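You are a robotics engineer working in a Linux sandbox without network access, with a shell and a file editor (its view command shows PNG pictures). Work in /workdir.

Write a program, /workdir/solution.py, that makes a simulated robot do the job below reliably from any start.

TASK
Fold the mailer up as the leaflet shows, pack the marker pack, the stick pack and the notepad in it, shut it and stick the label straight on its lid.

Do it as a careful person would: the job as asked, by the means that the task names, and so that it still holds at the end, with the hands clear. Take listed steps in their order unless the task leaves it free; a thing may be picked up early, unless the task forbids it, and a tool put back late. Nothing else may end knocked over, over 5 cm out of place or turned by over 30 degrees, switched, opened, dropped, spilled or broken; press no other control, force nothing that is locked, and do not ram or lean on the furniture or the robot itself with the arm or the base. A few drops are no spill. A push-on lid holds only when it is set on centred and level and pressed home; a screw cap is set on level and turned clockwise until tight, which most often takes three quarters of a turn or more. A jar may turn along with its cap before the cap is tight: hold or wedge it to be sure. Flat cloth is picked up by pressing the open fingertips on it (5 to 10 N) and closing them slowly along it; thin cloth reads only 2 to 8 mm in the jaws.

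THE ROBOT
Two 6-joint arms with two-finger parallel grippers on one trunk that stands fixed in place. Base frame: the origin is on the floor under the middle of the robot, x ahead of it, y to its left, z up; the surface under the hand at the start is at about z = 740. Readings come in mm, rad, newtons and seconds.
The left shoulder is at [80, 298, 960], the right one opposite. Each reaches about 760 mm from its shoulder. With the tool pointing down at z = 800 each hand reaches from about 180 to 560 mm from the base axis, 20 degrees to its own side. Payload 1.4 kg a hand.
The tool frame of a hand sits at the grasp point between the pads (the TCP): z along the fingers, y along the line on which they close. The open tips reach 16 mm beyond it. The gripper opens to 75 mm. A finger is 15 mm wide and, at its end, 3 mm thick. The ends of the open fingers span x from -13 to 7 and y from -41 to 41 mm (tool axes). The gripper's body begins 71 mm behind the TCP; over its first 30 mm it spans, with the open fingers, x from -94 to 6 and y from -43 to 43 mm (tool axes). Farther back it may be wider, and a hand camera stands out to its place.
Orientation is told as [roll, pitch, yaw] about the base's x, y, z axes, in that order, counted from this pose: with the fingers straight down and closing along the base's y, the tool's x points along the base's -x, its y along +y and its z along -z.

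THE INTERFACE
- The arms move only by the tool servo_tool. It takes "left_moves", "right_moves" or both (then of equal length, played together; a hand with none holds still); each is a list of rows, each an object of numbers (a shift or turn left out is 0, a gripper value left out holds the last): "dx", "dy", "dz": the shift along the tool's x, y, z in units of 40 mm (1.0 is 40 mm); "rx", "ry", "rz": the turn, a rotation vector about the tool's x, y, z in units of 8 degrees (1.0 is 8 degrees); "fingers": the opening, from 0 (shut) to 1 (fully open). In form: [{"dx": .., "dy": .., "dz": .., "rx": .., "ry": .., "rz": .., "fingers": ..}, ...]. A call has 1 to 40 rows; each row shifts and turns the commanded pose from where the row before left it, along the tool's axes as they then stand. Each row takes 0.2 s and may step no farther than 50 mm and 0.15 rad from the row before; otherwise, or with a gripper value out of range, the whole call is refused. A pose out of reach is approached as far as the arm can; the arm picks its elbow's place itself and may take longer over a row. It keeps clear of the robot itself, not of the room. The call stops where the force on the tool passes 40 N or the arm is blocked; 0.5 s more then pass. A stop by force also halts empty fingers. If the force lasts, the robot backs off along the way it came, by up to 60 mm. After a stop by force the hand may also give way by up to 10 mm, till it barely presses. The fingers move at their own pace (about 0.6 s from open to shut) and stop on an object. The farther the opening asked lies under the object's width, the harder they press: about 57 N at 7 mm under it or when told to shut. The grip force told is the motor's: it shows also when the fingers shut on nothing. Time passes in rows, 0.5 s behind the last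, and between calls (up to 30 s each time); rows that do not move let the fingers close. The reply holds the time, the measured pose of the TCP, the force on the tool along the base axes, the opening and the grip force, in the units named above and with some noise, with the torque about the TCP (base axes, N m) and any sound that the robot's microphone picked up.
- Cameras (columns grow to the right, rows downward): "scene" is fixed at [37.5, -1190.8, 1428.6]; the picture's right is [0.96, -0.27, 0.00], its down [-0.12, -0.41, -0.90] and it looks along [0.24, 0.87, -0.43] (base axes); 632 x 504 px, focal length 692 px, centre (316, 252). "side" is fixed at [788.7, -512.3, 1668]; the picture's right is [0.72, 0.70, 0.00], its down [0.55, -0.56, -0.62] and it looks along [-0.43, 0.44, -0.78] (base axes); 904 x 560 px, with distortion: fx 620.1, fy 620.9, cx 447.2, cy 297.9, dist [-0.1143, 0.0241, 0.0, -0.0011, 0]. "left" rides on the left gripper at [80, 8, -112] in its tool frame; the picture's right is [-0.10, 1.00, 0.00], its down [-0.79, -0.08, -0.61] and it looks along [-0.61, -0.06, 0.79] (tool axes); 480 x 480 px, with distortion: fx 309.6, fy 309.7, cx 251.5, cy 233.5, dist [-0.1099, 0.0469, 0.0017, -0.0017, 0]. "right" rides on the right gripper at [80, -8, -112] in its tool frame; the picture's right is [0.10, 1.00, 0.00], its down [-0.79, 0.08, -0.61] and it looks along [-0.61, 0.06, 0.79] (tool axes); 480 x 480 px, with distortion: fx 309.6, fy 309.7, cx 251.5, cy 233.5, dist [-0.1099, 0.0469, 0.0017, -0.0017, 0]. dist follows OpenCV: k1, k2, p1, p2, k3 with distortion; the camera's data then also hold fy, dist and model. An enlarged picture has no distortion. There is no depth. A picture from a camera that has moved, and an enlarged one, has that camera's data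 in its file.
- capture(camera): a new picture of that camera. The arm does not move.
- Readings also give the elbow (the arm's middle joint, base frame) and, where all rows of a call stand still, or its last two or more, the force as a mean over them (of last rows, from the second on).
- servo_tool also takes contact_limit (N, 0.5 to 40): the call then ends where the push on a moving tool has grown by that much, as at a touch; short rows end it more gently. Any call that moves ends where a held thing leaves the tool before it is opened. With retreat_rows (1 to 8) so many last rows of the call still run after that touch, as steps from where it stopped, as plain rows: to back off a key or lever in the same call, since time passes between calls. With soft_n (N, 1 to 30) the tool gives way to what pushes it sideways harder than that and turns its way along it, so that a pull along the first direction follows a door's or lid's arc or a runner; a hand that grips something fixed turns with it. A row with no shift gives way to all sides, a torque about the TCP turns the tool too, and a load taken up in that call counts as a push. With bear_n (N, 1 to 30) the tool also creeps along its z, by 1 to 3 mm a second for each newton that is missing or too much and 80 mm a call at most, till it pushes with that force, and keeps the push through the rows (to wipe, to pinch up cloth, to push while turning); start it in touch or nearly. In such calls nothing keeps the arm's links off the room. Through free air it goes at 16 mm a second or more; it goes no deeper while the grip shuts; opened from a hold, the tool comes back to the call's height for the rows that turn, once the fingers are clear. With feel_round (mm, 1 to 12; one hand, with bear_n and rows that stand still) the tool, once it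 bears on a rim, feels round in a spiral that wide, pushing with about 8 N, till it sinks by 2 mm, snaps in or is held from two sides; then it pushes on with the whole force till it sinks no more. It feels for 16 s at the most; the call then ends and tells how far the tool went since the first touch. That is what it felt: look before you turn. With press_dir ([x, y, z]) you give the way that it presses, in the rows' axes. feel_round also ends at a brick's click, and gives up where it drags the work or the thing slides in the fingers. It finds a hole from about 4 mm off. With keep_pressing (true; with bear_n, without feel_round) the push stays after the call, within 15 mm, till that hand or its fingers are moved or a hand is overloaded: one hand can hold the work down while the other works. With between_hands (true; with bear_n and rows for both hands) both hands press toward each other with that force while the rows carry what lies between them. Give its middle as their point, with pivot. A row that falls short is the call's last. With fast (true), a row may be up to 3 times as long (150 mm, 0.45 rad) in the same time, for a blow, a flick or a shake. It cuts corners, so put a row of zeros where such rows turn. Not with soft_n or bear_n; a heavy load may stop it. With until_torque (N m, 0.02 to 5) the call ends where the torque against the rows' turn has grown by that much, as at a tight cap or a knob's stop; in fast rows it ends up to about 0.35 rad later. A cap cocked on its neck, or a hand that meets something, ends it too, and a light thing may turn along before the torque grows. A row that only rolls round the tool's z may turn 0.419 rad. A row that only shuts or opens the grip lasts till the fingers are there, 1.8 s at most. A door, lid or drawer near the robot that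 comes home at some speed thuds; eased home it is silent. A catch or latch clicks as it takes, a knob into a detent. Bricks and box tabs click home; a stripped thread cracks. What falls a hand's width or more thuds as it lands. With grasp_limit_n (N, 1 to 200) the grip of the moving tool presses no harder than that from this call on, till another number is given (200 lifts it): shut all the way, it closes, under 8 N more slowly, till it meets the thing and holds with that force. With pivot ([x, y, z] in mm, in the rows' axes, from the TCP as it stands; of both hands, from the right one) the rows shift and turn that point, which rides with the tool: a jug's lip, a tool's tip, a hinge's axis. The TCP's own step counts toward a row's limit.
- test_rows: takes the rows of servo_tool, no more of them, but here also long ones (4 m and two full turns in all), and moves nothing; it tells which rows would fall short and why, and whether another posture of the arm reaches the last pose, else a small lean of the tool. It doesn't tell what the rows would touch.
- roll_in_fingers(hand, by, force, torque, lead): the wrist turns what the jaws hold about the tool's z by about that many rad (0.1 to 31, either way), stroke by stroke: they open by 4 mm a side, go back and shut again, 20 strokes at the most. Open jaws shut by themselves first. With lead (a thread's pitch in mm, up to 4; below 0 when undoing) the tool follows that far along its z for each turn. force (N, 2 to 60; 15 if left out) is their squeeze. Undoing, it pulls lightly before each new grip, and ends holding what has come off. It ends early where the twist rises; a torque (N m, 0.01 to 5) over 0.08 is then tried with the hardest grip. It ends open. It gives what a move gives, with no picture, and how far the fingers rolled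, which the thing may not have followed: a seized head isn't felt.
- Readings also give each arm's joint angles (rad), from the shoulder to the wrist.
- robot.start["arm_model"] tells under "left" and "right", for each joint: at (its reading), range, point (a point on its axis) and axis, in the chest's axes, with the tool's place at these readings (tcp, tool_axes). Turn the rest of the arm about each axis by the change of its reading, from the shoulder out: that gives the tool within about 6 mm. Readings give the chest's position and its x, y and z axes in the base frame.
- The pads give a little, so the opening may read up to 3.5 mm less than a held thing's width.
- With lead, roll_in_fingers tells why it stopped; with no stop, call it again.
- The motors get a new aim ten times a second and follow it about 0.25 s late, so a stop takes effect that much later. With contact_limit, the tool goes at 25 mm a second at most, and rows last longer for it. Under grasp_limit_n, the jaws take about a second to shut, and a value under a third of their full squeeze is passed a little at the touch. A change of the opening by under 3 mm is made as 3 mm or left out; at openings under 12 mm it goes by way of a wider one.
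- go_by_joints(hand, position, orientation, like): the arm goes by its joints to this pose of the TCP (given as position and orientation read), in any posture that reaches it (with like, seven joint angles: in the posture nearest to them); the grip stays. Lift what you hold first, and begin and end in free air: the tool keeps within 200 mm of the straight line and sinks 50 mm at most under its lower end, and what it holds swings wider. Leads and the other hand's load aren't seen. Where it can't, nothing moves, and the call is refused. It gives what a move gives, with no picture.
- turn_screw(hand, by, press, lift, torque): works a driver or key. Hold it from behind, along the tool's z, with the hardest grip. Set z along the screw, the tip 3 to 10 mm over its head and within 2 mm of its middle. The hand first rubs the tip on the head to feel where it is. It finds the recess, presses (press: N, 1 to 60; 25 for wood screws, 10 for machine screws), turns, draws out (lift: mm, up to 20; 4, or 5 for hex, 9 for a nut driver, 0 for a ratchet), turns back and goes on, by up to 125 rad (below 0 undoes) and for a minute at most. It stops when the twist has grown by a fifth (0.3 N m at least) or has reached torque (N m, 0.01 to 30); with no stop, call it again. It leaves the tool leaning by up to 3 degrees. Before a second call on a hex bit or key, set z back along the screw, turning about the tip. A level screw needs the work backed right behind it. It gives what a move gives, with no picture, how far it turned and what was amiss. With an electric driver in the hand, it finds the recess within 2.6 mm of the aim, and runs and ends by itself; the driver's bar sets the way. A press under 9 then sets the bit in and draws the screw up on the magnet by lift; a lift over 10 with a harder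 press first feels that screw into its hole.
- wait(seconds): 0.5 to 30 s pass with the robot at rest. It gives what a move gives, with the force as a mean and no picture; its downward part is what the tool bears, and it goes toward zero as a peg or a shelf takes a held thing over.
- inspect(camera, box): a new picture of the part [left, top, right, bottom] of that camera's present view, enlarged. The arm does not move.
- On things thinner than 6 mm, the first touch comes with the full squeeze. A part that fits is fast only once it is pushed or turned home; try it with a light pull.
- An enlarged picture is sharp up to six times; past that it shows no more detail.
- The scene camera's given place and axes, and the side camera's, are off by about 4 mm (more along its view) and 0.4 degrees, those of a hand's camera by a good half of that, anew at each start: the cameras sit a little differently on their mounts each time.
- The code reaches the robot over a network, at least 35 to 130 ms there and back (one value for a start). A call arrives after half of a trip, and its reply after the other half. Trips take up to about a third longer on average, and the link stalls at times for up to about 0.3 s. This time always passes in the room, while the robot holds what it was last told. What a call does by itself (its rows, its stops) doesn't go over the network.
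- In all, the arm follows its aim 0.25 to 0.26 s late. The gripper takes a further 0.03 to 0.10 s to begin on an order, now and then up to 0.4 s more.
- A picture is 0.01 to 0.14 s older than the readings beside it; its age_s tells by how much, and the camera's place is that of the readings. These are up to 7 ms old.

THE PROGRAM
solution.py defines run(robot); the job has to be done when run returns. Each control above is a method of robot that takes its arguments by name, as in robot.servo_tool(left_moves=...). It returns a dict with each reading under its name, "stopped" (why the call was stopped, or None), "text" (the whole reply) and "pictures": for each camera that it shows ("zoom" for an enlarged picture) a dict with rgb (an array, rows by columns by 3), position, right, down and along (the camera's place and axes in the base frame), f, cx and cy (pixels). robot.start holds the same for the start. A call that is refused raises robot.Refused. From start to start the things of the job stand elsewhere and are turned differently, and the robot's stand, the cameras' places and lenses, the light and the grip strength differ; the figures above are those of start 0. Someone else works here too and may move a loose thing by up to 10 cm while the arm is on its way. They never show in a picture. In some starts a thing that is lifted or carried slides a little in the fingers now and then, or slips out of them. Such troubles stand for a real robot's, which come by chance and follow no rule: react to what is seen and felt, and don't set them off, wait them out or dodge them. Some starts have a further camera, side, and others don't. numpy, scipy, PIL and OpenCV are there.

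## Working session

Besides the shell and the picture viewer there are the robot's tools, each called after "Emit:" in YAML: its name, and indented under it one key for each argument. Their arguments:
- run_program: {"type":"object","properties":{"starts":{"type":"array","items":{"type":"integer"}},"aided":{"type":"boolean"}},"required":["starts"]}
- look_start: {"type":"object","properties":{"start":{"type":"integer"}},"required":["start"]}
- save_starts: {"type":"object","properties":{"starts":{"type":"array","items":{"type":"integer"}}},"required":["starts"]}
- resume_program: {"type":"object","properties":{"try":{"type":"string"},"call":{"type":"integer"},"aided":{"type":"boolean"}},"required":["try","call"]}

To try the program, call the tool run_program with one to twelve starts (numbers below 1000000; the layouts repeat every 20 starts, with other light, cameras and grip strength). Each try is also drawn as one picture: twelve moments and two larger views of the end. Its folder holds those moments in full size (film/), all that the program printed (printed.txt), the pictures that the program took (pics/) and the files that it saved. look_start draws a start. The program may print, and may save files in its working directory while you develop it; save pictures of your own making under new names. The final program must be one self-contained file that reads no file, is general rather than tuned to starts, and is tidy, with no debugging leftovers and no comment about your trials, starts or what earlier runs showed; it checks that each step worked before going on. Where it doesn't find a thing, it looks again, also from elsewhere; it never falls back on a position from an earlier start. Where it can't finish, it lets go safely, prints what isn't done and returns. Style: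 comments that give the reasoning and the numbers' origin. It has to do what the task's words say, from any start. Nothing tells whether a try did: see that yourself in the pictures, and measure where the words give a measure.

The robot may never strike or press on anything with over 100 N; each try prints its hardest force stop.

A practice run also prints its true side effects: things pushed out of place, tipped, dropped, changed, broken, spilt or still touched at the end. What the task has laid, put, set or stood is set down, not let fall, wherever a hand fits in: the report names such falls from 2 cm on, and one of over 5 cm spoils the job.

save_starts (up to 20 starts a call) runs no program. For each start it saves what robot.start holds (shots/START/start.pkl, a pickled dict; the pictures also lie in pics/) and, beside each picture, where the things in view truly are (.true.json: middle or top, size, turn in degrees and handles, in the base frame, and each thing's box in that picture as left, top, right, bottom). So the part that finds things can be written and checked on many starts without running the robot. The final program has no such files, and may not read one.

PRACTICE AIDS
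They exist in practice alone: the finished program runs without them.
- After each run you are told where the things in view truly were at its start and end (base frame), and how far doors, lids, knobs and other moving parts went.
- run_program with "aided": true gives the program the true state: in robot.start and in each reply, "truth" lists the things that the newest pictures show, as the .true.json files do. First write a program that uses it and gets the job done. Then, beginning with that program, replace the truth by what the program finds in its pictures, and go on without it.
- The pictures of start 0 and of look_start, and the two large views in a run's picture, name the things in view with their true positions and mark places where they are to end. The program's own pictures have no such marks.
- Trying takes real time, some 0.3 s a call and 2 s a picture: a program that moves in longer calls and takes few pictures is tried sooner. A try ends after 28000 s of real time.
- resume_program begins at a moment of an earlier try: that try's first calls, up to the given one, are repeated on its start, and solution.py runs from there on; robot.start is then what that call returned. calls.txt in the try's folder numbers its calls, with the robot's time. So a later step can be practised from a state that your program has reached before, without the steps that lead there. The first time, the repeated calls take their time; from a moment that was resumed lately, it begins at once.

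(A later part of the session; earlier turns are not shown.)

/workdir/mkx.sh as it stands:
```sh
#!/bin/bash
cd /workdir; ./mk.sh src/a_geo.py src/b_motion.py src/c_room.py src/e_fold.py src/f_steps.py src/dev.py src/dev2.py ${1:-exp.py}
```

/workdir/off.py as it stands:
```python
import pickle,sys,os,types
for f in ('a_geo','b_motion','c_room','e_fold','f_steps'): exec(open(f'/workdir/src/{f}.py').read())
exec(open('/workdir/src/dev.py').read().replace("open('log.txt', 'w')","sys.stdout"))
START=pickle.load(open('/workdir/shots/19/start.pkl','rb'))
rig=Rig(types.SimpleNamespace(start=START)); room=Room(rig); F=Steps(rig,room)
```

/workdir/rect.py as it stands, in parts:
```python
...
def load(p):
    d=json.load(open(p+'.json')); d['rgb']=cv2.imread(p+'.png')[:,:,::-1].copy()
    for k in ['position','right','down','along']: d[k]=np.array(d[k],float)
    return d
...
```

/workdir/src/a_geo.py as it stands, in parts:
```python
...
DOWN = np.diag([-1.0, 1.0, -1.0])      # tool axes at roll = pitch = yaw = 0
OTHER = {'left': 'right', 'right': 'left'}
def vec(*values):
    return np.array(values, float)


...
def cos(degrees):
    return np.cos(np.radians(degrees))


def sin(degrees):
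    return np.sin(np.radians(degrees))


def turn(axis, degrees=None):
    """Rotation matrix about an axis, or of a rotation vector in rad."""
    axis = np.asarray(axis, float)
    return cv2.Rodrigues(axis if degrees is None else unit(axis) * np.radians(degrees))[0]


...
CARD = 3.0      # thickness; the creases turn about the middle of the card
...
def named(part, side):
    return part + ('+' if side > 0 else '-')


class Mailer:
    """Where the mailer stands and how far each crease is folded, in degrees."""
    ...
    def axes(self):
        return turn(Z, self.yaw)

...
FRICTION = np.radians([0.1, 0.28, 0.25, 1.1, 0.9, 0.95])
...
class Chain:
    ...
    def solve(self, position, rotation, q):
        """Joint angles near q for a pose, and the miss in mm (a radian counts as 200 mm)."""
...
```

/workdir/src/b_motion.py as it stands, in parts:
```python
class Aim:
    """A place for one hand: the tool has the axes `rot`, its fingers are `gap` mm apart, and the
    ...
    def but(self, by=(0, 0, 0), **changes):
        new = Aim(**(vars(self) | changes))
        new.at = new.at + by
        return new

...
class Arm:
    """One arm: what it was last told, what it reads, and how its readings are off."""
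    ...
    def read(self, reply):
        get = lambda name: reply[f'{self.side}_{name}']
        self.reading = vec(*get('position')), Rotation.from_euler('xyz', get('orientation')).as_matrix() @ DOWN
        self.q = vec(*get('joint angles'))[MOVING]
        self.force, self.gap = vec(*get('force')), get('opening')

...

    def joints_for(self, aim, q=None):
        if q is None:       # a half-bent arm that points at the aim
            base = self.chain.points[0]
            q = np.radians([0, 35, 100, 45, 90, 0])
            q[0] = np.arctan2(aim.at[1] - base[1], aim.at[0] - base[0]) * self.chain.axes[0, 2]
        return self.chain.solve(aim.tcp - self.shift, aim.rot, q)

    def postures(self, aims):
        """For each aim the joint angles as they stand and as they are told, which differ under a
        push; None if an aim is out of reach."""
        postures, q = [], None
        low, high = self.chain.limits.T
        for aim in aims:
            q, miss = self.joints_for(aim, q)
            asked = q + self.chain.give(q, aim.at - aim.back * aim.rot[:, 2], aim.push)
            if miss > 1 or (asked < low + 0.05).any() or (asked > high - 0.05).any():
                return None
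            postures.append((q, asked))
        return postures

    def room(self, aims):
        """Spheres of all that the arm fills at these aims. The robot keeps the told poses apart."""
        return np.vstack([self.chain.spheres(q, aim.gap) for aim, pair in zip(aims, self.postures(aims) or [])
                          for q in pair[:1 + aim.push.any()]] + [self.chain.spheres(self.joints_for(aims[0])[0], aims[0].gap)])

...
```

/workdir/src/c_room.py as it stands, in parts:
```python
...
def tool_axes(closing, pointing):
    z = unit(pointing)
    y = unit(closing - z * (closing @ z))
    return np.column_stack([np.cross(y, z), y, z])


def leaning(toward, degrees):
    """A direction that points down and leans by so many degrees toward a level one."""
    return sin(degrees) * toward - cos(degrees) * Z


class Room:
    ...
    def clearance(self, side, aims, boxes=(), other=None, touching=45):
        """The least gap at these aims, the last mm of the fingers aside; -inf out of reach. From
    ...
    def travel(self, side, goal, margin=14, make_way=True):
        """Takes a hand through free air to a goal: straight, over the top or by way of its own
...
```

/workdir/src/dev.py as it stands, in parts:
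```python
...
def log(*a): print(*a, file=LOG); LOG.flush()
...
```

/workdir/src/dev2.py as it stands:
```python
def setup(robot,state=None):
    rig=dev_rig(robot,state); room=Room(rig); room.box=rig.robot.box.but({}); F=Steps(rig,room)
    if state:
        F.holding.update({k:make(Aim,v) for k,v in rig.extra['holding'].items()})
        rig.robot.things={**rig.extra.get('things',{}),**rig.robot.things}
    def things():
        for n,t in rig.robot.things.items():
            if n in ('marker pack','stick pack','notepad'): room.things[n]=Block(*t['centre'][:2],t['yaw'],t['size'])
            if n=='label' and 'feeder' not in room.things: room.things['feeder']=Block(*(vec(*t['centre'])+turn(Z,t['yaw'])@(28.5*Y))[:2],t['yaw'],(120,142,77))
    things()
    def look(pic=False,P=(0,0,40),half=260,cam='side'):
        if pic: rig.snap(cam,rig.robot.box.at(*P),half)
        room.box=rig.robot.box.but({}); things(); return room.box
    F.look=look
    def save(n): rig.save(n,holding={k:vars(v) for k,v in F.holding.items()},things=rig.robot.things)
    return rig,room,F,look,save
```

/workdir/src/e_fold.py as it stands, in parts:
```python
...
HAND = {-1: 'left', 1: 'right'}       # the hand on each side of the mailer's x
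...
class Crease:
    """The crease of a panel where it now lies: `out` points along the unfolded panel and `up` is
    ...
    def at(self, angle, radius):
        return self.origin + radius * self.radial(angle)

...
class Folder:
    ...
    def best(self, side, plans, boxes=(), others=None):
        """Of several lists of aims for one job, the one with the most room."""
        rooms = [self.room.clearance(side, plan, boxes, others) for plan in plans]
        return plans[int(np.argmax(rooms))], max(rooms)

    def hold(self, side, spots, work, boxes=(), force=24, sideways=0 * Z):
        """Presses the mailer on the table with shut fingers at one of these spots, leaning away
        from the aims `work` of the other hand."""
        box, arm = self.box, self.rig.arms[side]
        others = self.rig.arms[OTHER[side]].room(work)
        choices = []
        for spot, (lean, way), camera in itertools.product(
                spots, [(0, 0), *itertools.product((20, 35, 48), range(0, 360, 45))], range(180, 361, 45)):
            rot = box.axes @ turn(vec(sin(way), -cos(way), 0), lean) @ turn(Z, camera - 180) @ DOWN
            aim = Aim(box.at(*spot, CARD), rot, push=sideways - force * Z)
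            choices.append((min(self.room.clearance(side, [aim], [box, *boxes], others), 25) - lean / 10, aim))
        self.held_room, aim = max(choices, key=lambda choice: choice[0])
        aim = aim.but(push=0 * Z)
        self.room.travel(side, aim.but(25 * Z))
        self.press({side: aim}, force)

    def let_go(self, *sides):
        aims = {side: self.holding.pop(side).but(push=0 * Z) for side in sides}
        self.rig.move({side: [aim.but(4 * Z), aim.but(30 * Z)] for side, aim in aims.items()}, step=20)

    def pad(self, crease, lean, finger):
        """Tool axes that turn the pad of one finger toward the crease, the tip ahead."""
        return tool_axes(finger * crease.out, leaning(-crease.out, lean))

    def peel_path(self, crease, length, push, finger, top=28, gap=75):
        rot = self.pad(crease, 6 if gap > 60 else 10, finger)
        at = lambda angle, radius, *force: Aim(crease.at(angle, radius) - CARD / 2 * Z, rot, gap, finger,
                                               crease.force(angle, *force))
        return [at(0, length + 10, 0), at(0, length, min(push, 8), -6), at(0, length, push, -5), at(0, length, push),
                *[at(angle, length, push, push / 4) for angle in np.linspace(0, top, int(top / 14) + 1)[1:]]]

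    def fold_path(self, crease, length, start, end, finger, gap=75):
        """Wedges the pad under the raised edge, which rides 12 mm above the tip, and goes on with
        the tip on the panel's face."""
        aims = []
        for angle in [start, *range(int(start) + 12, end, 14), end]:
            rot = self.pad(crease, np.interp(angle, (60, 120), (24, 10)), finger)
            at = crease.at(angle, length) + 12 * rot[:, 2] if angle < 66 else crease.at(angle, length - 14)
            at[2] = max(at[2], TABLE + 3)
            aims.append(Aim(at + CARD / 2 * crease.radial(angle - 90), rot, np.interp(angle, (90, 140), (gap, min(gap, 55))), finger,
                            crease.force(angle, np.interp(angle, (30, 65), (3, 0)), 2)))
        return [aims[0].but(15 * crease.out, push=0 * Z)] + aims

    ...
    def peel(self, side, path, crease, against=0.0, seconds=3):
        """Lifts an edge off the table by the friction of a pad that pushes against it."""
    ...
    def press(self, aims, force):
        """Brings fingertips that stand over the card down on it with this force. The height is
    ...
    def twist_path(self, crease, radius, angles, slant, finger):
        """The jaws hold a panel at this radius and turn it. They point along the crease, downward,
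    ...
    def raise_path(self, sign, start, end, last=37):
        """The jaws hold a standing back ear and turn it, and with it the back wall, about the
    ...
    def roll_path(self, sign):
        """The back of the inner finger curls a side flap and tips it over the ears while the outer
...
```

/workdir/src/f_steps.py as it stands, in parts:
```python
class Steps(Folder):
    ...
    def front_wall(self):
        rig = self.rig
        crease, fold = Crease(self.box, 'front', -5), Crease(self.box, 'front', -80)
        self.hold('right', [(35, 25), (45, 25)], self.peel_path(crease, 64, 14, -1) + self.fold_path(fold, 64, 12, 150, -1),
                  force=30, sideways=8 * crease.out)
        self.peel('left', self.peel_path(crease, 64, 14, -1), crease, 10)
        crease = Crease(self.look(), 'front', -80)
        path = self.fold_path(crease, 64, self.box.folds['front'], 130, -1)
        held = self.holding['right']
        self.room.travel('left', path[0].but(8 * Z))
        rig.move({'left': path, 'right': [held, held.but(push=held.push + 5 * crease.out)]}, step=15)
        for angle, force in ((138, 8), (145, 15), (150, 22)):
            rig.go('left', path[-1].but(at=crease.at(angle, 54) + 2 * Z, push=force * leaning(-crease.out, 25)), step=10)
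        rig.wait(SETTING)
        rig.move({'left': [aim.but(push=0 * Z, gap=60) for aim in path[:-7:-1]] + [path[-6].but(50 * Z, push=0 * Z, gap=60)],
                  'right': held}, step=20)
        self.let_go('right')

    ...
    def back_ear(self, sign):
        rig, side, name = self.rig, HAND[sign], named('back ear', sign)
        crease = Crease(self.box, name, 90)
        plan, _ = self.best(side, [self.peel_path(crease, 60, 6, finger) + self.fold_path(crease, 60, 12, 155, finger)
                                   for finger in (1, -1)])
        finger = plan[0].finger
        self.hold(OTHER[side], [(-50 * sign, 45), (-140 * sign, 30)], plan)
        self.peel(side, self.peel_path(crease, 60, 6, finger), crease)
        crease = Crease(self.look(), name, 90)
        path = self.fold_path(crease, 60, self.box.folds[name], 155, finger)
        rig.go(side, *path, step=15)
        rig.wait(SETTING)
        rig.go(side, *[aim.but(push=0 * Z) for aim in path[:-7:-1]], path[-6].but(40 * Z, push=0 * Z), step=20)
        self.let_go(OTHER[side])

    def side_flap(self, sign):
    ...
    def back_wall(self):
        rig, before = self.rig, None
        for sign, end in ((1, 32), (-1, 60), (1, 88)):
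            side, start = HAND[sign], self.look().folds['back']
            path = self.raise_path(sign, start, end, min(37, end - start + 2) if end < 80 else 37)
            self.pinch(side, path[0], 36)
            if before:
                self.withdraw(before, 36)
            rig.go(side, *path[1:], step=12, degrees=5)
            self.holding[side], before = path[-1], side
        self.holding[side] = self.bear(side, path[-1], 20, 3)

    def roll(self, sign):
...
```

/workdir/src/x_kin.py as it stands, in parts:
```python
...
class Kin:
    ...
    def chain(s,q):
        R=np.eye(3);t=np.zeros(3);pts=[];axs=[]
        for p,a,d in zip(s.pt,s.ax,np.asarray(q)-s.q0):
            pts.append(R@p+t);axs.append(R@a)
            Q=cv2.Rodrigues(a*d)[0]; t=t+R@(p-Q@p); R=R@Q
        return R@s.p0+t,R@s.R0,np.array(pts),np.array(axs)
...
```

```bash
cd /workdir && python3 - <<'E'
s=open('src/e_fold.py').read()
a=s.index("    def hold(self"); b=s.index("    def let_go")
s=s[:a]+'''    def hold(self, side, spots, work, boxes=(), force=24, sideways=0 * Z):
        """Presses the mailer on the table with shut fingers at one of these spots, leaning away
        from the aims `work` of the other hand."""
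        box, other = self.box, self.rig.arms[OTHER[side]].room(work)

        def aim(x, y, lean, way, camera):
            rot = box.axes @ turn(vec(sin(way), -cos(way), 0), lean) @ turn(Z, camera - 180) @ DOWN
            return Aim(box.at(x, y, CARD), rot, push=sideways - force * Z)

        def worth(choice):      # 25 mm are room enough; an upright hand presses more steadily
            return min(self.room.clearance(side, [aim(*choice)], [box, *boxes], other), 25) - choice[2] / 10

        leans = [(0, 0), *itertools.product((20, 38), range(0, 360, 45))]
        choice = max((vec(*spot, *lean, camera) for spot in spots for lean in leans for camera in range(180, 361, 45)), key=worth)
        for _ in range(2):
            choice = max((choice + vec(0, 0, 6, 16, 16) * (0, 0, *step) for step in itertools.product((0, -1, 1), repeat=3)), key=worth)
        self.held_room = worth(choice) + choice[2] / 10
        aim = aim(*choice).but(push=0 * Z)
        self.room.travel(side, aim.but(25 * Z))
        self.press({side: aim}, force)

'''+s[b:]
open('src/e_fold.py','w').write(s)
s=open('src/f_steps.py').read()
s=s.replace("[(35, 25), (45, 25)], self.peel_path(crease, 64, 14, -1) + self.fold_path(fold, 64, 12, 150, -1)","[(25, 25)], self.peel_path(crease, 64, 14, -1, gap=36) + self.fold_path(fold, 64, 12, 150, -1, 45)")
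s=s.replace("self.peel('left', self.peel_path(crease, 64, 14, -1), crease, 10)","self.peel('left', self.peel_path(crease, 64, 14, -1, gap=36), crease, 10)")
s=s.replace("self.box.folds['front'], 130, -1)","self.box.folds['front'], 130, -1, 45)").replace("push=0 * Z, gap=60)","push=0 * Z)")
open('src/f_steps.py','w').write(s)
s=open('src/dev2.py').read()
s=s.replace("    F.look=look\n","""    F.look=look
    hold=F.hold
    def logged(*a,**k): hold(*a,**k); log('held room',round(F.held_room))
    F.hold=logged
""")
open('src/dev2.py','w').write(s)
E
./mkx.sh
```

```text
built
```

Emit:
resume_program:
  try: "046_start19"
  call: 19
  aided: true

```text
start 19: the program ran to its end; ended at 380 s after 153 calls; force stops 1, the hardest at 52 N; side effects: wj mailer left back ear is still touched; wj mailer right side is still touched; wj mailer right roll is still touched; picture: runs/048_start19/film.png
truly, at the start (base frame, mm): mailer middle [441.0, 41.0, 741.0], turned -94.0 degrees; marker pack middle [404.0, 420.0, 750.0], turned 45.0 degrees; mailer inside top [445.0, 41.0, 743.0], turned -94.0 degrees; stick pack middle [544.0, 448.0, 750.0], turned 0.0 degrees; notepad middle [583.0, 337.0, 749.0], turned 23.0 degrees; label middle [503.0, -336.0, 815.0], turned -74.0 degrees; mailer right front ear middle [337.0, -81.0, 741.0], turned to -0.0 degrees (shut 90.0, open 0.0); mailer front wall middle [345.0, 48.0, 741.0], turned to 0.0 degrees (shut 90.0, open 0.0); mailer right outer wall middle [432.0, -95.0, 741.0], turned to 0.0 degrees (shut 90.0, open 0.0); mailer right wall top middle [429.0, -131.0, 741.0], turned to 0.0 degrees (shut 90.0, open 0.0); mailer right inner wall middle [427.0, -166.0, 741.0], turned to 0.0 degrees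 (shut 90.0, open 0.0); mailer left front ear middle [355.0, 176.0, 741.0], turned to -0.0 degrees (shut 90.0, open 0.0); mailer right back ear middle [527.0, -94.0, 741.0], turned to 0.0 degrees (shut 90.0, open 0.0); mailer back wall middle [538.0, 34.0, 741.0], turned to -0.0 degrees (shut 90.0, open 0.0); mailer left outer wall middle [451.0, 177.0, 741.0], turned to 0.0 degrees (shut 90.0, open 0.0); mailer left wall top middle [453.0, 212.0, 741.0], turned to 0.0 degrees (shut 90.0, open 0.0)
truly, at the end (base frame, mm): mailer middle [370.0, 93.0, 742.0], turned -93.0 degrees; marker pack middle [404.0, 420.0, 750.0], turned 45.0 degrees; mailer inside top [374.0, 93.0, 743.0], turned -93.0 degrees; stick pack middle [544.0, 448.0, 750.0], turned 0.0 degrees; notepad middle [583.0, 337.0, 749.0], turned 23.0 degrees; label middle [503.0, -336.0, 815.0], turned -74.0 degrees; mailer right wall top middle [361.0, -79.0, 742.0], turned to 0.3 degrees (shut 90.0, open 0.0); mailer right outer wall middle [363.0, -43.0, 742.0], turned to -0.0 degrees (shut 90.0, open 0.0); mailer right inner wall middle [359.0, -114.0, 742.0], turned to 0.3 degrees (shut 90.0, open 0.0); mailer left back ear middle [469.0, 187.0, 770.0], turned to 92.4 degrees (shut 90.0, open 0.0); mailer right back ear middle [458.0, -40.0, 742.0], turned to 0.0 degrees (shut 90.0, open 0.0); mailer right front ear middle [328.0, -4.0, 774.0], turned to 92.0 degrees (shut 90.0, open 0.0); mailer left lid wing middle [568.0, 200.0, 742.0], turned to 0.8 degrees (shut 90.0, open 0.0); mailer back wall middle [466.0, 88.0, 742.0], turned to 0.0 degrees (shut 90.0, open 0.0); mailer lid middle [561.0, 84.0, 742.0], turned to 0.0 degrees (shut 90.0, open 0.0); mailer left outer wall middle [376.0,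 226.0, 755.0], turned to 23.9 degrees (shut 90.0, open 0.0)
truly, parts that move: mailer right front ear turns from 90 (shut) to 0 (open) degrees: -0 at the start, -37.1 to 159.5 on the way, 92 at the end; mailer front wall turns from 90 (shut) to 0 (open) degrees: 0 at the start, 0 to 149.2 on the way, 88.2 at the end; mailer right outer wall turns from 90 (shut) to 0 (open) degrees: 0 at the start, -0.1 to 0.5 on the way, -0 at the end; mailer right wall top turns from 90 (shut) to 0 (open) degrees: 0 at the start, -0.2 to 0.5 on the way, 0.3 at the end; mailer right inner wall turns from 90 (shut) to 0 (open) degrees: 0 at the start, 0 to 0.3 on the way, 0.3 at the end; mailer left front ear turns from 90 (shut) to 0 (open) degrees: -0 at the start, -37.1 to 156.5 on the way, 88.5 at the end; mailer right back ear turns from 90 (shut) to 0 (open) degrees: 0 at the start, -0.4 to 1.3 on the way, 0 at the end; mailer back wall turns from 90 (shut) to 0 (open) degrees: -0 at the start, -0.2 to -0 on the way, 0 at the end
```

```bash
cd /workdir && d=$(ls -d runs/* | tail -1); grep -v -E "> $" $d/log.txt | cut -c1-170
```

```text
#20  r(24,23,28) e(-1,-2,0) F(3,-6,2) o0    > at=(394,53,-91,0)
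#21  r(23,25,11) e(-6,0,11) F(4,-4,9) o0    > at=(394,57,-91,0)
held room 5
#29 touch left -0.2
#32  l(-1,-117,31) e(-2,4,1) F(1,-13,-1) o37 r(27,18,-2) e(-2,-7,-3) F(-1,10,30) o0    > at=(394,57,-92,0) front=26
#34  l(-1,-148,18) e(-2,2,1) F(-1,0,2) o36 r(27,24,0) e(-2,-2,-1) F(1,-2,31) o0    > front=10
#36  l(-82,-40,41) e(-2,-6,0) F(-2,-6,4) o46 r(27,21,-1) e(-1,-4,-3) F(0,1,30) o0    > front=122
#37  l(-82,-33,37) e(-2,-9,-3) F(-3,-6,3) o46    > front=132
#38  l(-82,-29,32) e(-2,-8,-2) F(-2,-8,11) o46    > front=139 frontE+=-6 frontE-=-6
#39  l(-82,-25,28) e(-2,-7,-3) F(-4,-11,18) o47    > front=145 frontE+=-21 frontE-=-21
#41  l(-78,-88,99) e(2,1,1) F(0,1,-2) o46 r(27,23,0) e(-2,-3,-2) F(1,1,29) o0    > front=88 frontE+=-18 frontE-=-18
=== saved b at call 43: [394,57,-92] front=88 frontE+=-18 frontE-=-18
held room 25
#48  r(138,-79,73) e(-1,0,0) F(-2,3,0) o70    > front=74 frontE+=-17 frontE-=-17
#50  r(143,-64,29) e(4,12,0) F(4,0,11) o2    > at=(393,57,-92,0) front=84 frontE+=10
#51  r(57,-53,30) e(-6,-2,1) F(-4,1,5) o3    > front=87 frontE+=159 backE-=1
#53  r(97,-22,33) e(-4,2,2) F(-1,3,5) o2    > front=86 frontE+=92
held room 25
#63  l(-137,-67,28) e(4,6,-1) F(0,3,0) o2    > at=(390,57,-91,0) frontE-=-1
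#64  l(-59,-48,30) e(5,2,0) F(4,1,4) o2    > at=(391,57,-91,0) backE+=1 frontE-=156
#66  l(-98,-23,30) e(2,1,-2) F(2,2,-4) o3    > at=(392,58,-91,0) front=88 frontE-=89
#67  l(-98,-22,31) e(2,1,-1) F(1,2,-1) o31    > frontE-=88
=== saved c at call 70: [392,58,-91] front=88 frontE+=92 frontE-=88
held room 25
#75  r(185,60,17) e(15,-30,-3) F(-3,4,-1) o74  IK113  > wing+=1
#79 touch right 0.2
#88  l(-53,45,32) e(-2,0,-1) F(1,1,-2) o0    > at=(392,57,-91,0)
#92  r(165,13,5) e(25,-19,5) F(8,-2,22) o0    > at=(392,58,-92,0)
#93  r(169,10,2) e(27,-22,-1) F(5,1,29) o0    > at=(392,59,-92,0)
held room 25
#95  l(-169,86,21) e(1,-1,1) F(-1,-5,1) o75    > wing-=1
#100 touch left -0.2
#103  l(-147,88,28) e(6,1,0) F(-6,2,0) o75 r(169,11,2) e(28,-22,-3) F(3,1,26) o0    > backE-=27
#105  l(-179,88,14) e(3,1,-2) F(1,0,1) o75 r(169,11,2) e(28,-21,-3) F(4,1,26) o0    > backE-=10
#106  l(-56,91,21) e(3,1,-1) F(-3,-7,1) o55    > backE-=155
#108  l(-100,91,87) e(0,1,-1) F(0,2,-2) o74    > backE-=93
#109  r(171,15,34) e(30,-15,-1) F(-1,0,-2) o0    > at=(392,58,-91,0)
=== saved d at call 110: [392,58,-91] front=88 frontE+=92 frontE-=88 backE-=93
held room 25
#116 touch right 0.4
#121  r(284,-28,19) e(23,-27,-14) F(-1,0,1) o75 l(-143,-3,0) e(-3,-2,-3) F(1,-1,21) o0    > at=(393,58,-91,0)
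#123 touch right 4.3
#127  l(-144,0,33) e(-4,0,1) F(0,1,-2) o0    > at=(392,58,-91,0)
#129  r(163,-18,7) e(19,-19,7) F(7,-1,18) o1    > at=(393,62,-92,0)
held room 25
#136 touch left -0.4
#137  l(-235,-4,-1) e(-1,1,-1) F(-10,-3,11) o75    > at=(393,63,-92,0)
#139  l(-207,-4,53) e(2,1,0) F(-8,1,4) o75 r(165,-18,5) e(20,-20,0) F(3,1,22) o0    > top-=14 inner-=41
#141  l(-253,-3,30) e(4,2,-1) F(1,0,1) o75 r(165,-20,4) e(21,-21,-1) F(2,1,22) o0    > at=(393,62,-92,0) top-=0 inner-=23
#147 touch left -1.2
#148  l(-116,0,90) e(-1,0,1) F(-3,-3,2) o75    > at=(393,63,-92,0) outer-=51 top-=14 inner-=65
#150  l(-177,0,140) e(-2,0,0) F(1,0,-2) o75    > outer-=25 top-=3 inner-=36
#151  r(167,-15,38) e(23,-16,4) F(0,0,-3) o1    > at=(393,62,-92,0)
=== saved e at call 152: [393,62,-92] front=88 frontE+=92 backE+=1 frontE-=88 backE-=93 outer-=25 top-=3 inner-=36
#159  l(-95,124,3) e(6,25,-26) F(-2,-6,2) o2  IK58  > at=(393,58,-91,0) backE-=85 outer-=24
#162  l(-95,123,2) e(2,39,-43) F(-1,0,7) o2  IK37 stopped in row 11 (left hand): the force on the tool passed its limit at 52 N (the readings are from after the > at=(382
#163  r(137,82,13) e(38,-44,-48) F(2,3,14) o36  IK167  > lid=0 backE+=0 backE-=89
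#164  r(135,75,4) e(35,-17,-29) F(14,11,35) o36  IK146  > at=(382,63,-90,0)
#165  r(151,76,-1) e(42,-23,-34) F(14,7,29) o0  IK146  > at=(378,75,-92,0) backE-=90
#166  l(-102,122,4) e(-17,-2,2) F(-3,6,7) o36    > at=(378,76,-92,0) backE-=88
#167  l(-74,131,42) e(-3,-4,-4) F(-2,-5,1) o36    > at=(369,94,-93,0) backE-=93
#168  r(158,45,26) e(31,-19,-4) F(-1,3,-2) o0  IK127  > at=(370,93,-93,0) backE-=92
=== saved f at call 172: [370,93,-93] front=88 frontE+=92 wing+=1 frontE-=88 backE-=92 outer-=24 top-=3 inner-=36
```

```bash
cd /workdir
cat lay.py; cat rect.py; python3 - <<'E'
import json,glob
for n in range(20):
    T={}
    for f in glob.glob(f'/workdir/shots/{n}/pics/*.true.json'):
        for t in json.load(open(f))['things']: T[t['name']]=t
    print(n,*[f"{k[:6]}({T[k]['centre'][0]:.0f},{T[k]['centre'][1]:.0f},{T[k]['yaw']:.0f})" if k in T else k+'?' for k in ('mailer','label','marker pack','stick pack','notepad')])
E
```

```text
import pickle,json,glob,numpy as np,cv2
from rect import load,proj
tiles=[]
half=[(0,-128.8),(135,-125),(160.5,-111.5),(160.5,-66),(242,-60),(242,60),(160.5,66),(160.5,111.5),(135,124.5),(100,129),(116,143),(148.3,185.5),(148.3,228),(92.5,247.5),(87.7,303),(68,313)]
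out=np.array(half+[(-x,y) for x,y in half[::-1]])
s=0.3
for n in range(20):
    T={}; cams=[]
    for f in glob.glob(f'shots/{n}/pics/*.true.json'):
        for t in json.load(open(f))['things']: T[t['name']]=t
    f=glob.glob(f'shots/{n}/pics/*side.png')[0][:-4]; c=load(f)
    xs=np.arange(1000,-20,-1/s); ys=np.arange(650,-650,-1/s); Yg,Xg=np.meshgrid(ys,xs)
    uv=proj(c,np.stack([Xg,Yg,np.full_like(Xg,740)],-1)).astype(np.float32)
    im=cv2.remap(c['rgb'],uv[...,0],uv[...,1],cv2.INTER_LINEAR)[:,:,::-1].copy()
    px=lambda P:np.int32(np.c_[(650-P[:,1])*s,(1000-P[:,0])*s])
    def put(P,t,col):
        a=np.radians(t['yaw']); R=np.array([[np.cos(a),-np.sin(a)],[np.sin(a),np.cos(a)]]); cv2.polylines(im,[px(P@R.T+t['centre'][:2])],True,col,1)
    put(out,T['mailer'],(0,0,255))
    for k in('marker pack','stick pack','notepad','label'):
        if k in T: w,h=T[k]['size'][:2]; put(np.array([[-w,-h],[w,-h],[w,h],[-w,h]])/2,T[k],(255,0,255))
    for y in(300,-300): cv2.circle(im,tuple(px(np.array([[60,y]]))[0]),int(530*s),(255,255,255),1)
    m=T['mailer']; cv2.putText(im,f"{n}: {m['centre'][0]:.0f},{m['centre'][1]:.0f},{m['yaw']:.0f}",(3,14),0,.5,(0,255,255),2)
    tiles.append(im)
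cv2.imwrite('v/a.png',np.vstack([np.hstack(tiles[i:i+5]) for i in range(0,20,5)]))
import json, numpy as np, cv2
def load(p):
    d=json.load(open(p+'.json')); d['rgb']=cv2.imread(p+'.png')[:,:,::-1].copy()
    for k in ['position','right','down','along']: d[k]=np.array(d[k],float)
    return d
def proj(c,P):
    Q=(P-c['position'])@np.array([c['right'],c['down'],c['along']]).T
    x=Q[...,0]/Q[...,2]; y=Q[...,1]/Q[...,2]
    if 'dist' in c:
        k1,k2,p1,p2,k3=c['dist']; r2=x*x+y*y; g=1+k1*r2+k2*r2*r2+k3*r2**3
        x,y=x*g+2*p1*x*y+p2*(r2+2*x*x), y*g+p1*(r2+2*y*y)+2*p2*x*y
    return np.stack([c['f']*x+c['cx'],c.get('fy',c['f'])*y+c['cy']],-1)
def rectify(c,cen,yaw,xr,yr,s,z=743):
    xs=np.arange(xr[0],xr[1],1/s); ys=np.arange(yr[1],yr[0],-1/s)
    X,Y=np.meshgrid(xs,ys); a=np.radians(yaw)
    P=np.stack([cen[0]+X*np.cos(a)-Y*np.sin(a),cen[1]+X*np.sin(a)+Y*np.cos(a),np.full_like(X,z)],-1)
    uv=proj(c,P).astype(np.float32)
    return cv2.remap(c['rgb'],uv[...,0],uv[...,1],cv2.INTER_CUBIC)
0 mailer(355,52,-175) label(359,-420,-77) marker(563,260,-115) stick (463,258,108) notepa(357,299,-25)
1 mailer(437,-112,2) label(256,-389,-79) marker(487,335,25) stick (247,209,148) notepa(266,430,-51)
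2 mailer(383,50,-91) label(478,-359,-59) marker(549,373,176) stick (503,534,-147) notepa(352,505,48)
3 mailer(466,-85,-114) label(405,-472,-52) marker(701,332,63) stick (558,290,19) notepa(425,200,117)
4 mailer(413,218,-141) label(385,-205,-102) marker(323,533,-141) stick (453,467,-58) notepa(234,398,-104)
5 mailer(448,91,-113) label(489,-236,-95) marker(561,557,20) stick (541,455,9) notepa(684,229,-54)
6 mailer(293,50,-97) label(268,-364,-70) marker(367,360,-5) stick (522,384,75) notepa(349,489,118)
7 mailer(353,88,-124) label(395,-347,-77) marker(428,473,82) stick (569,283,-34) notepa(240,435,2)
8 mailer(386,-13,-112) label(398,-379,-84) marker(471,487,167) stick (312,372,-93) notepa(303,237,-21)
9 mailer(457,-36,125) label(458,-408,-78) marker(607,297,131) stick (335,258,-106) notepa(605,156,139)
10 mailer(316,62,-89) label(529,-198,-88) marker(381,367,177) stick (303,461,122) notepa(573,277,-10)
11 mailer(345,61,-98) label(284,-310,-97) marker(533,319,-98) stick (509,485,-46) notepa(327,407,-45)
12 mailer(433,134,136) label(352,-286,-63) marker(467,450,-79) stick (200,309,-99) notepa(276,427,-102)
13 mailer(494,-181,-3) label(515,-412,-113) marker(583,262,-63) stick (366,160,176) notepa(261,206,-70)
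14 mailer(448,75,-79) label(639,-242,-122) marker(699,331,-55) stick (575,340,-163) notepa(391,382,-98)
15 mailer(434,-78,-92) label(581,-488,-82) marker(614,168,-47) stick (480,265,-138) notepa(381,298,92)
16 mailer(456,111,-111) label(419,-369,-82) marker(626,427,85) stick (388,360,128) notepa(677,264,146)
17 mailer(371,85,-163) label(289,-285,-99) marker(402,383,83) stick (519,501,-72) notepa(234,285,57)
18 mailer(407,-6,-97) label(462,-426,-115) marker(486,372,124) stick (638,286,-115) notepa(339,298,-50)
19 mailer(441,41,-94) label(503,-336,-74) marker(404,420,45) stick (544,448,0) notepa(583,337,23)
```

```bash
cd /workdir && python3 lay.py
```

```text
(no output)
```

View /workdir/v/a.png

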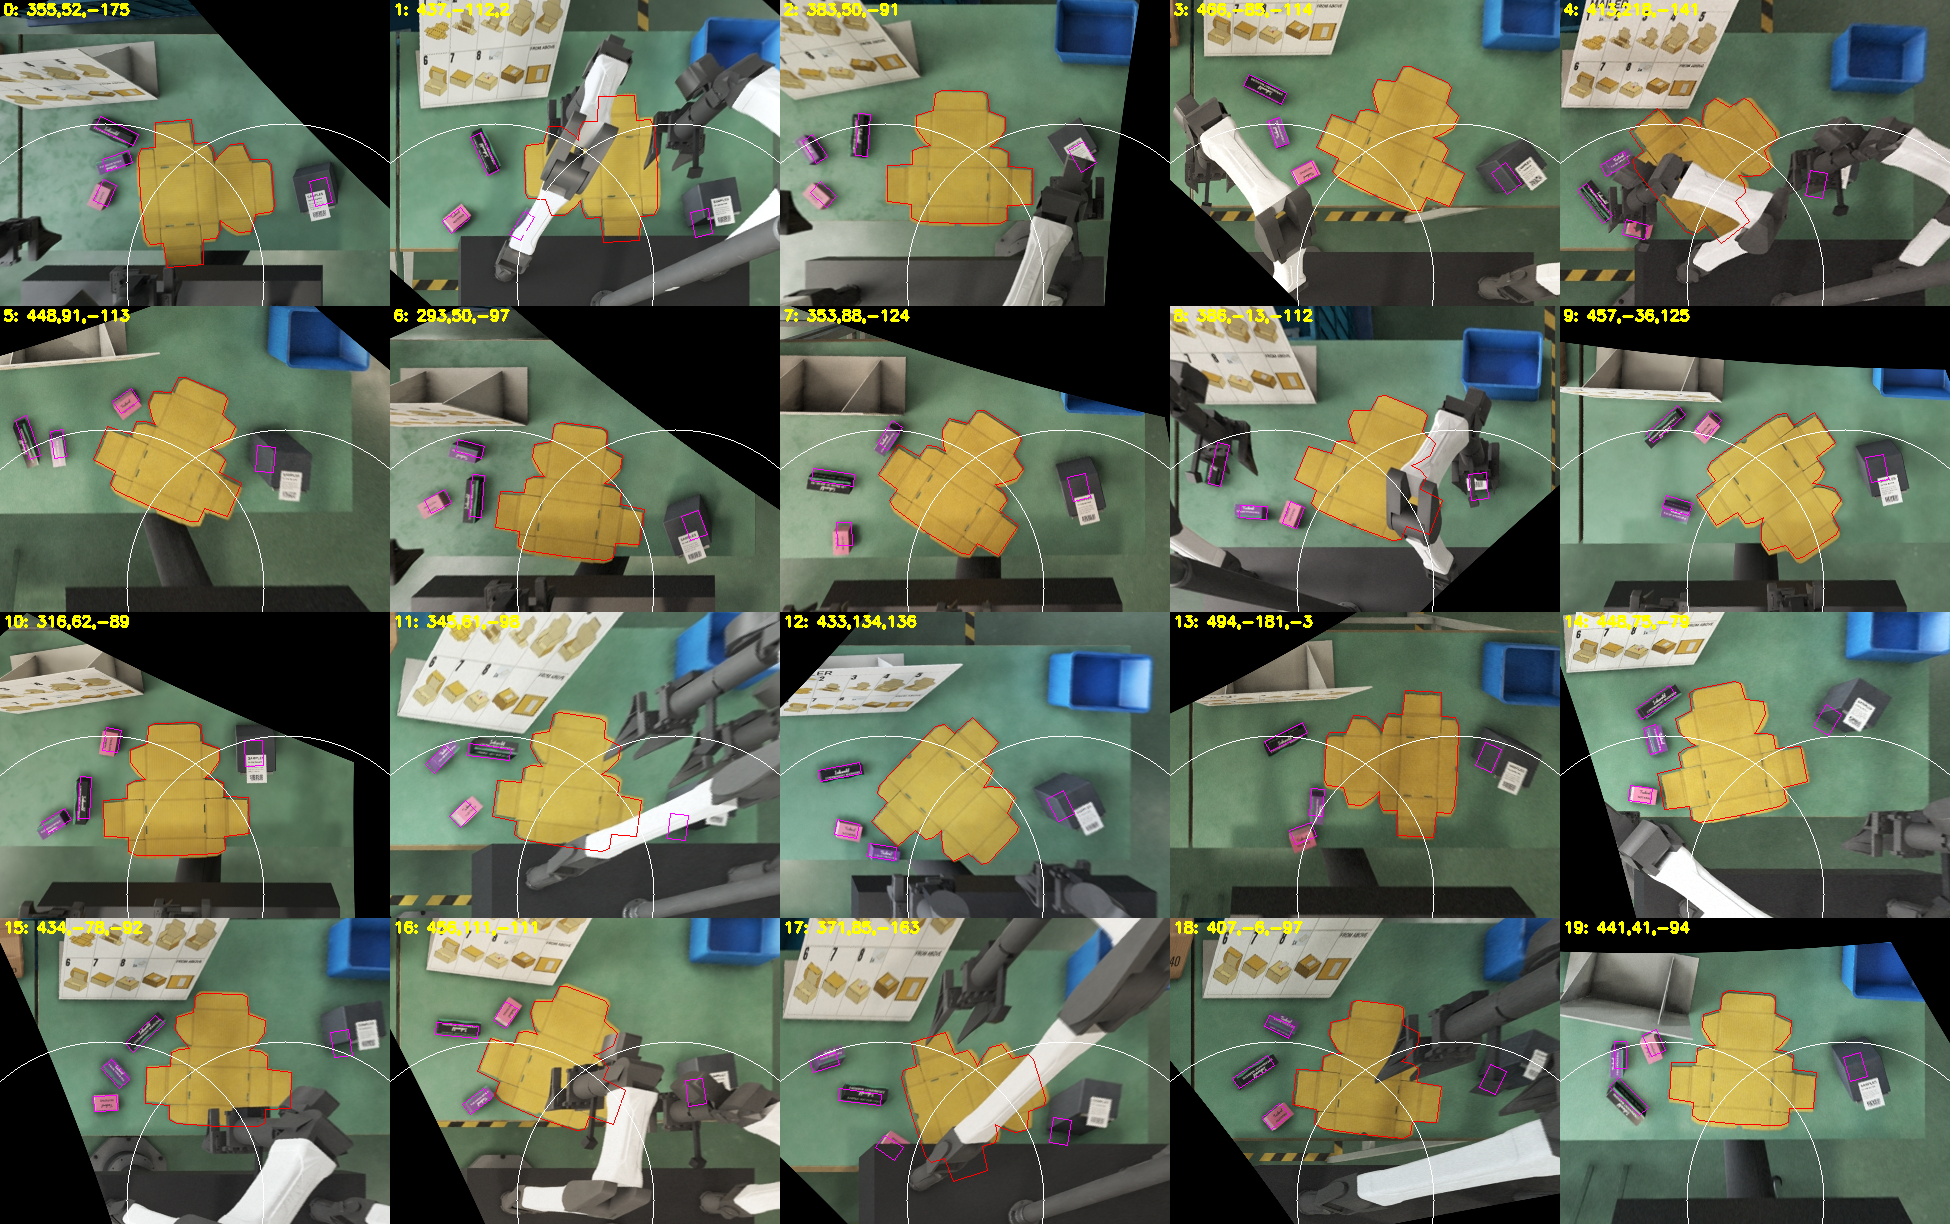

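```bash
cd /workdir
python3 - <<'E'
s=open('src/b_motion.py').read()
a=s.index("    def joints_for"); b=s.index("    def postures")
s=s[:a]+'''    def joints_for(self, aim, near=None):
        """Joint angles for an aim and their miss: near the given ones if that reaches it, else
        from a half-bent arm that points at the aim."""
        found = [] if near is None else [self.chain.solve(aim.tcp - self.shift, aim.rot, near)]
        if not found or found[0][1] > 1:
            way = aim.at - self.chain.points[0]
            q = np.r_[np.arctan2(way[1], way[0]) * self.chain.axes[0, 2], np.radians([35, 100, 45, 90, 0])]
            found.append(self.chain.solve(aim.tcp - self.shift, aim.rot, q))
        return min(found, key=lambda result: round(result[1] / 3))

'''+s[b:]
open('src/b_motion.py','w').write(s)
s=open('src/e_fold.py').read()
s=s.replace('''    def pad(self, crease, lean, finger):
        """Tool axes that turn the pad of one finger toward the crease, the tip ahead."""
        return tool_axes(finger * crease.out, leaning(-crease.out, lean))
''','''    def pad(self, crease, lean, finger, pitch=0.0):
        """Tool axes that turn the pad of one finger toward the crease, the tip ahead. A pitch
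        along the crease, away from the robot, lengthens the reach."""
        rot = tool_axes(finger * crease.out, leaning(-crease.out, lean))
        rot = tool_axes(finger * crease.out, cos(pitch) * rot[:, 2] + sin(pitch) * np.sign(crease.axis[0]) * crease.axis)
        return rot
''')
s=s.replace("finger, gap=75):\n        \"\"\"Wedges","finger, gap=75, pitch=0):\n        \"\"\"Wedges").replace("(24, 10)), finger)","(24, 10)), finger, np.interp(angle, (30, 90), (0, pitch)))")
open('src/e_fold.py','w').write(s)
s=open('src/f_steps.py').read()
s=s.replace("""        plan, _ = self.best(side, [self.peel_path(crease, 60, 6, finger) + self.fold_path(crease, 60, 12, 155, finger)
                                   for finger in (1, -1)])
        finger = plan[0].finger
""","""        finger = -sign
        plan = self.peel_path(crease, 60, 6, finger) + self.fold_path(crease, 60, 12, 155, finger, pitch=22)
""").replace("self.box.folds[name], 155, finger)","self.box.folds[name], 155, finger, pitch=22)")
open('src/f_steps.py','w').write(s)
E
cat > t1.py <<'E'
from off import *
def tab(name,fn):
    print(name)
    for Xc in (345,375,405):
        row=[]
        for Yc in (-40,0,50,100,140):
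            room.box=box=Mailer(Xc,Yc,-90); v=fn(box); row.append('  -' if v==-np.inf else '%3d'%v)
        print(' ',Xc,*row)
for sg in (1,-1):
    c=lambda b:Crease(b,named('back ear',sg),90)
    tab(f'ear{sg}',lambda b:room.clearance(HAND[sg],F.peel_path(c(b),60,6,-sg)+F.fold_path(c(b),60,12,155,-sg,pitch=22)))
    tab(f'raise{sg}',lambda b:room.clearance(HAND[sg],F.raise_path(sg,0,32,34)+F.raise_path(sg,60,88,37)))
    tab(f'roll{sg}',lambda b:room.clearance(HAND[sg],F.roll_path(sg)))
    tab(f'twist{sg}',lambda b:room.clearance(HAND[sg],F.twist_path(Crease(b.but({'front':88}),named('front ear',sg),-108),40,range(30,161,10),0,sg)))
for side,f in (('left',-1),('right',1)):
    tab('front '+side,lambda b:room.clearance(side,F.peel_path(Crease(b,'front',5*f),64,14,f,gap=36)+F.fold_path(Crease(b,'front',80*f),64,12,150,f,45)))
E
python3 t1.py | paste - - - - | sed 's/\t/ |/g'
```

```text
ear1 |  345  31  31  31  31  31 |  375  31  31  31  31   - |  405  31  31  31   -   -
raise1 |  345  61  61  61  61   - |  375  61  61  61   -   - |  405  61  61   -   -   -
roll1 |  345  27  27  27  27  27 |  375  27  27  27  27  27 |  405  27  27  27  27  27
twist1 |  345  67  67  67  67  67 |  375  67  67  67  67  67 |  405  67  67  67  67  67
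ear-1 |  345  31  31  31  31  31 |  375  31  31  31  31  31 |  405  31  31  31  31  31
raise-1 |  345  61  61  61  61  61 |  375  61  61  61  61  61 |  405   -  61  61  61  61
roll-1 |  345  27  27  27  27  27 |  375  27  27  27  27  27 |  405  27  27  27  27  27
twist-1 |  345  67  67  67  67  67 |  375  67  67  67  67  67 |  405  67  67  67  67  67
front left |  345 -11 -11 -11 -11 -11 |  375  18  18  18  18  18 |  405  32  32  32  32  32
front right |  345 -11 -11 -11 -11 -11 |  375  18  18  18  18  18 |  405  32  32  32  32  32
```

```bash
cd /workdir && cat > exp.py <<'E'
def run(robot):
    rig,room,F,look,save=setup(robot,'048_start19/state_c'); T=rig.robot.box; L,R='left','right'
    for sg in (1,-1): F.back_ear(sg); look()
    look(True); save('d')
    for sg in (1,-1): F.side_flap(sg); look()
    look(True); save('e')
    F.back_wall(); look(True); save('f')
    F.roll(-1); look(True); save('g')
E
python3 - <<'E'
s=open('/workdir/src/f_steps.py').read()
s=s.replace("min(37, end - start + 2) if end < 80 else 37)","(end - start + 10) if end < 40 else 37 if end > 80 else min(37, end - start + 4))")
open('/workdir/src/f_steps.py','w').write(s)
E
./mkx.sh
```

```text
built
```

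Emit:
resume_program:
  try: "048_start19"
  call: 70
  aided: true

```text
start 19: the program ran to its end; ended at 386 s after 126 calls; force stops 0; side effects: wj mailer right back ear is still touched; wj mailer lid is still touched; picture: runs/049_start19/film.png
truly, at the start (base frame, mm): mailer middle [441.0, 41.0, 741.0], turned -94.0 degrees; marker pack middle [404.0, 420.0, 750.0], turned 45.0 degrees; mailer inside top [445.0, 41.0, 743.0], turned -94.0 degrees; stick pack middle [544.0, 448.0, 750.0], turned 0.0 degrees; notepad middle [583.0, 337.0, 749.0], turned 23.0 degrees; label middle [503.0, -336.0, 815.0], turned -74.0 degrees; mailer right front ear middle [337.0, -81.0, 741.0], turned to -0.0 degrees (shut 90.0, open 0.0); mailer front wall middle [345.0, 48.0, 741.0], turned to 0.0 degrees (shut 90.0, open 0.0); mailer right outer wall middle [432.0, -95.0, 741.0], turned to 0.0 degrees (shut 90.0, open 0.0); mailer right wall top middle [429.0, -131.0, 741.0], turned to 0.0 degrees (shut 90.0, open 0.0); mailer right inner wall middle [427.0, -166.0, 741.0], turned to 0.0 degrees (shut 90.0, open 0.0); mailer left front ear middle [355.0, 176.0, 741.0], turned to -0.0 degrees (shut 90.0, open 0.0); mailer right back ear middle [527.0, -94.0, 741.0], turned to 0.0 degrees (shut 90.0, open 0.0); mailer back wall middle [538.0, 34.0, 741.0], turned to -0.0 degrees (shut 90.0, open 0.0); mailer left outer wall middle [451.0, 177.0, 741.0], turned to 0.0 degrees (shut 90.0, open 0.0); mailer left wall top middle [453.0, 212.0, 741.0], turned to 0.0 degrees (shut 90.0, open 0.0)
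truly, at the end (base frame, mm): mailer middle [385.0, 40.0, 742.0], turned -82.0 degrees; marker pack middle [404.0, 420.0, 750.0], turned 45.0 degrees; mailer inside top [389.0, 40.0, 744.0], turned -82.0 degrees; stick pack middle [544.0, 448.0, 750.0], turned 0.0 degrees; notepad middle [583.0, 337.0, 749.0], turned 23.0 degrees; label middle [503.0, -336.0, 815.0], turned -74.0 degrees; mailer right back ear middle [435.0, -50.0, 774.0], turned to 97.4 degrees (shut 90.0, open 0.0); mailer left wall top middle [371.0, 139.0, 808.0], turned to 84.8 degrees (shut 90.0, open 0.0); mailer left lid wing middle [441.0, 165.0, 870.0], turned to -1.1 degrees (shut 90.0, open 0.0); mailer right outer wall middle [404.0, -94.0, 747.0], turned to 8.0 degrees (shut 90.0, open 0.0); mailer right front ear middle [365.0, -63.0, 774.0], turned to 92.0 degrees (shut 90.0, open 0.0); mailer left back ear middle [407.0, 144.0, 774.0], turned to 89.6 degrees (shut 90.0, open 0.0); mailer left outer wall middle [370.0, 142.0, 775.0], turned to 89.6 degrees (shut 90.0, open 0.0); mailer left inner wall middle [371.0, 135.0, 776.0], turned to 94.6 degrees (shut 90.0, open 0.0); mailer right wall top middle [409.0, -130.0, 752.0], turned to 7.6 degrees (shut 90.0, open 0.0); mailer left front ear middle [337.0, 134.0, 774.0], turned to 89.6 degrees (shut 90.0, open 0.0)
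truly, parts that move: mailer right front ear turns from 90 (shut) to 0 (open) degrees: -0 at the start, -37.1 to 159.5 on the way, 92 at the end; mailer front wall turns from 90 (shut) to 0 (open) degrees: 0 at the start, 0 to 149.2 on the way, 88.1 at the end; mailer right outer wall turns from 90 (shut) to 0 (open) degrees: 0 at the start, -0.1 to 50.3 on the way, 8 at the end; mailer right wall top turns from 90 (shut) to 0 (open) degrees: 0 at the start, 0 to 20.6 on the way, 7.6 at the end; mailer right inner wall turns from 90 (shut) to 0 (open) degrees: 0 at the start, 0 to 60.5 on the way, 32.1 at the end; mailer left front ear turns from 90 (shut) to 0 (open) degrees: -0 at the start, -37.1 to 156.5 on the way, 89.6 at the end; mailer right back ear turns from 90 (shut) to 0 (open) degrees: 0 at the start, 0 to 159.1 on the way, 97.4 at the end; mailer back wall turns from 90 (shut) to 0 (open) degrees: -0 at the start, -0 to 87.6 on the way, 87.4 at the end
```

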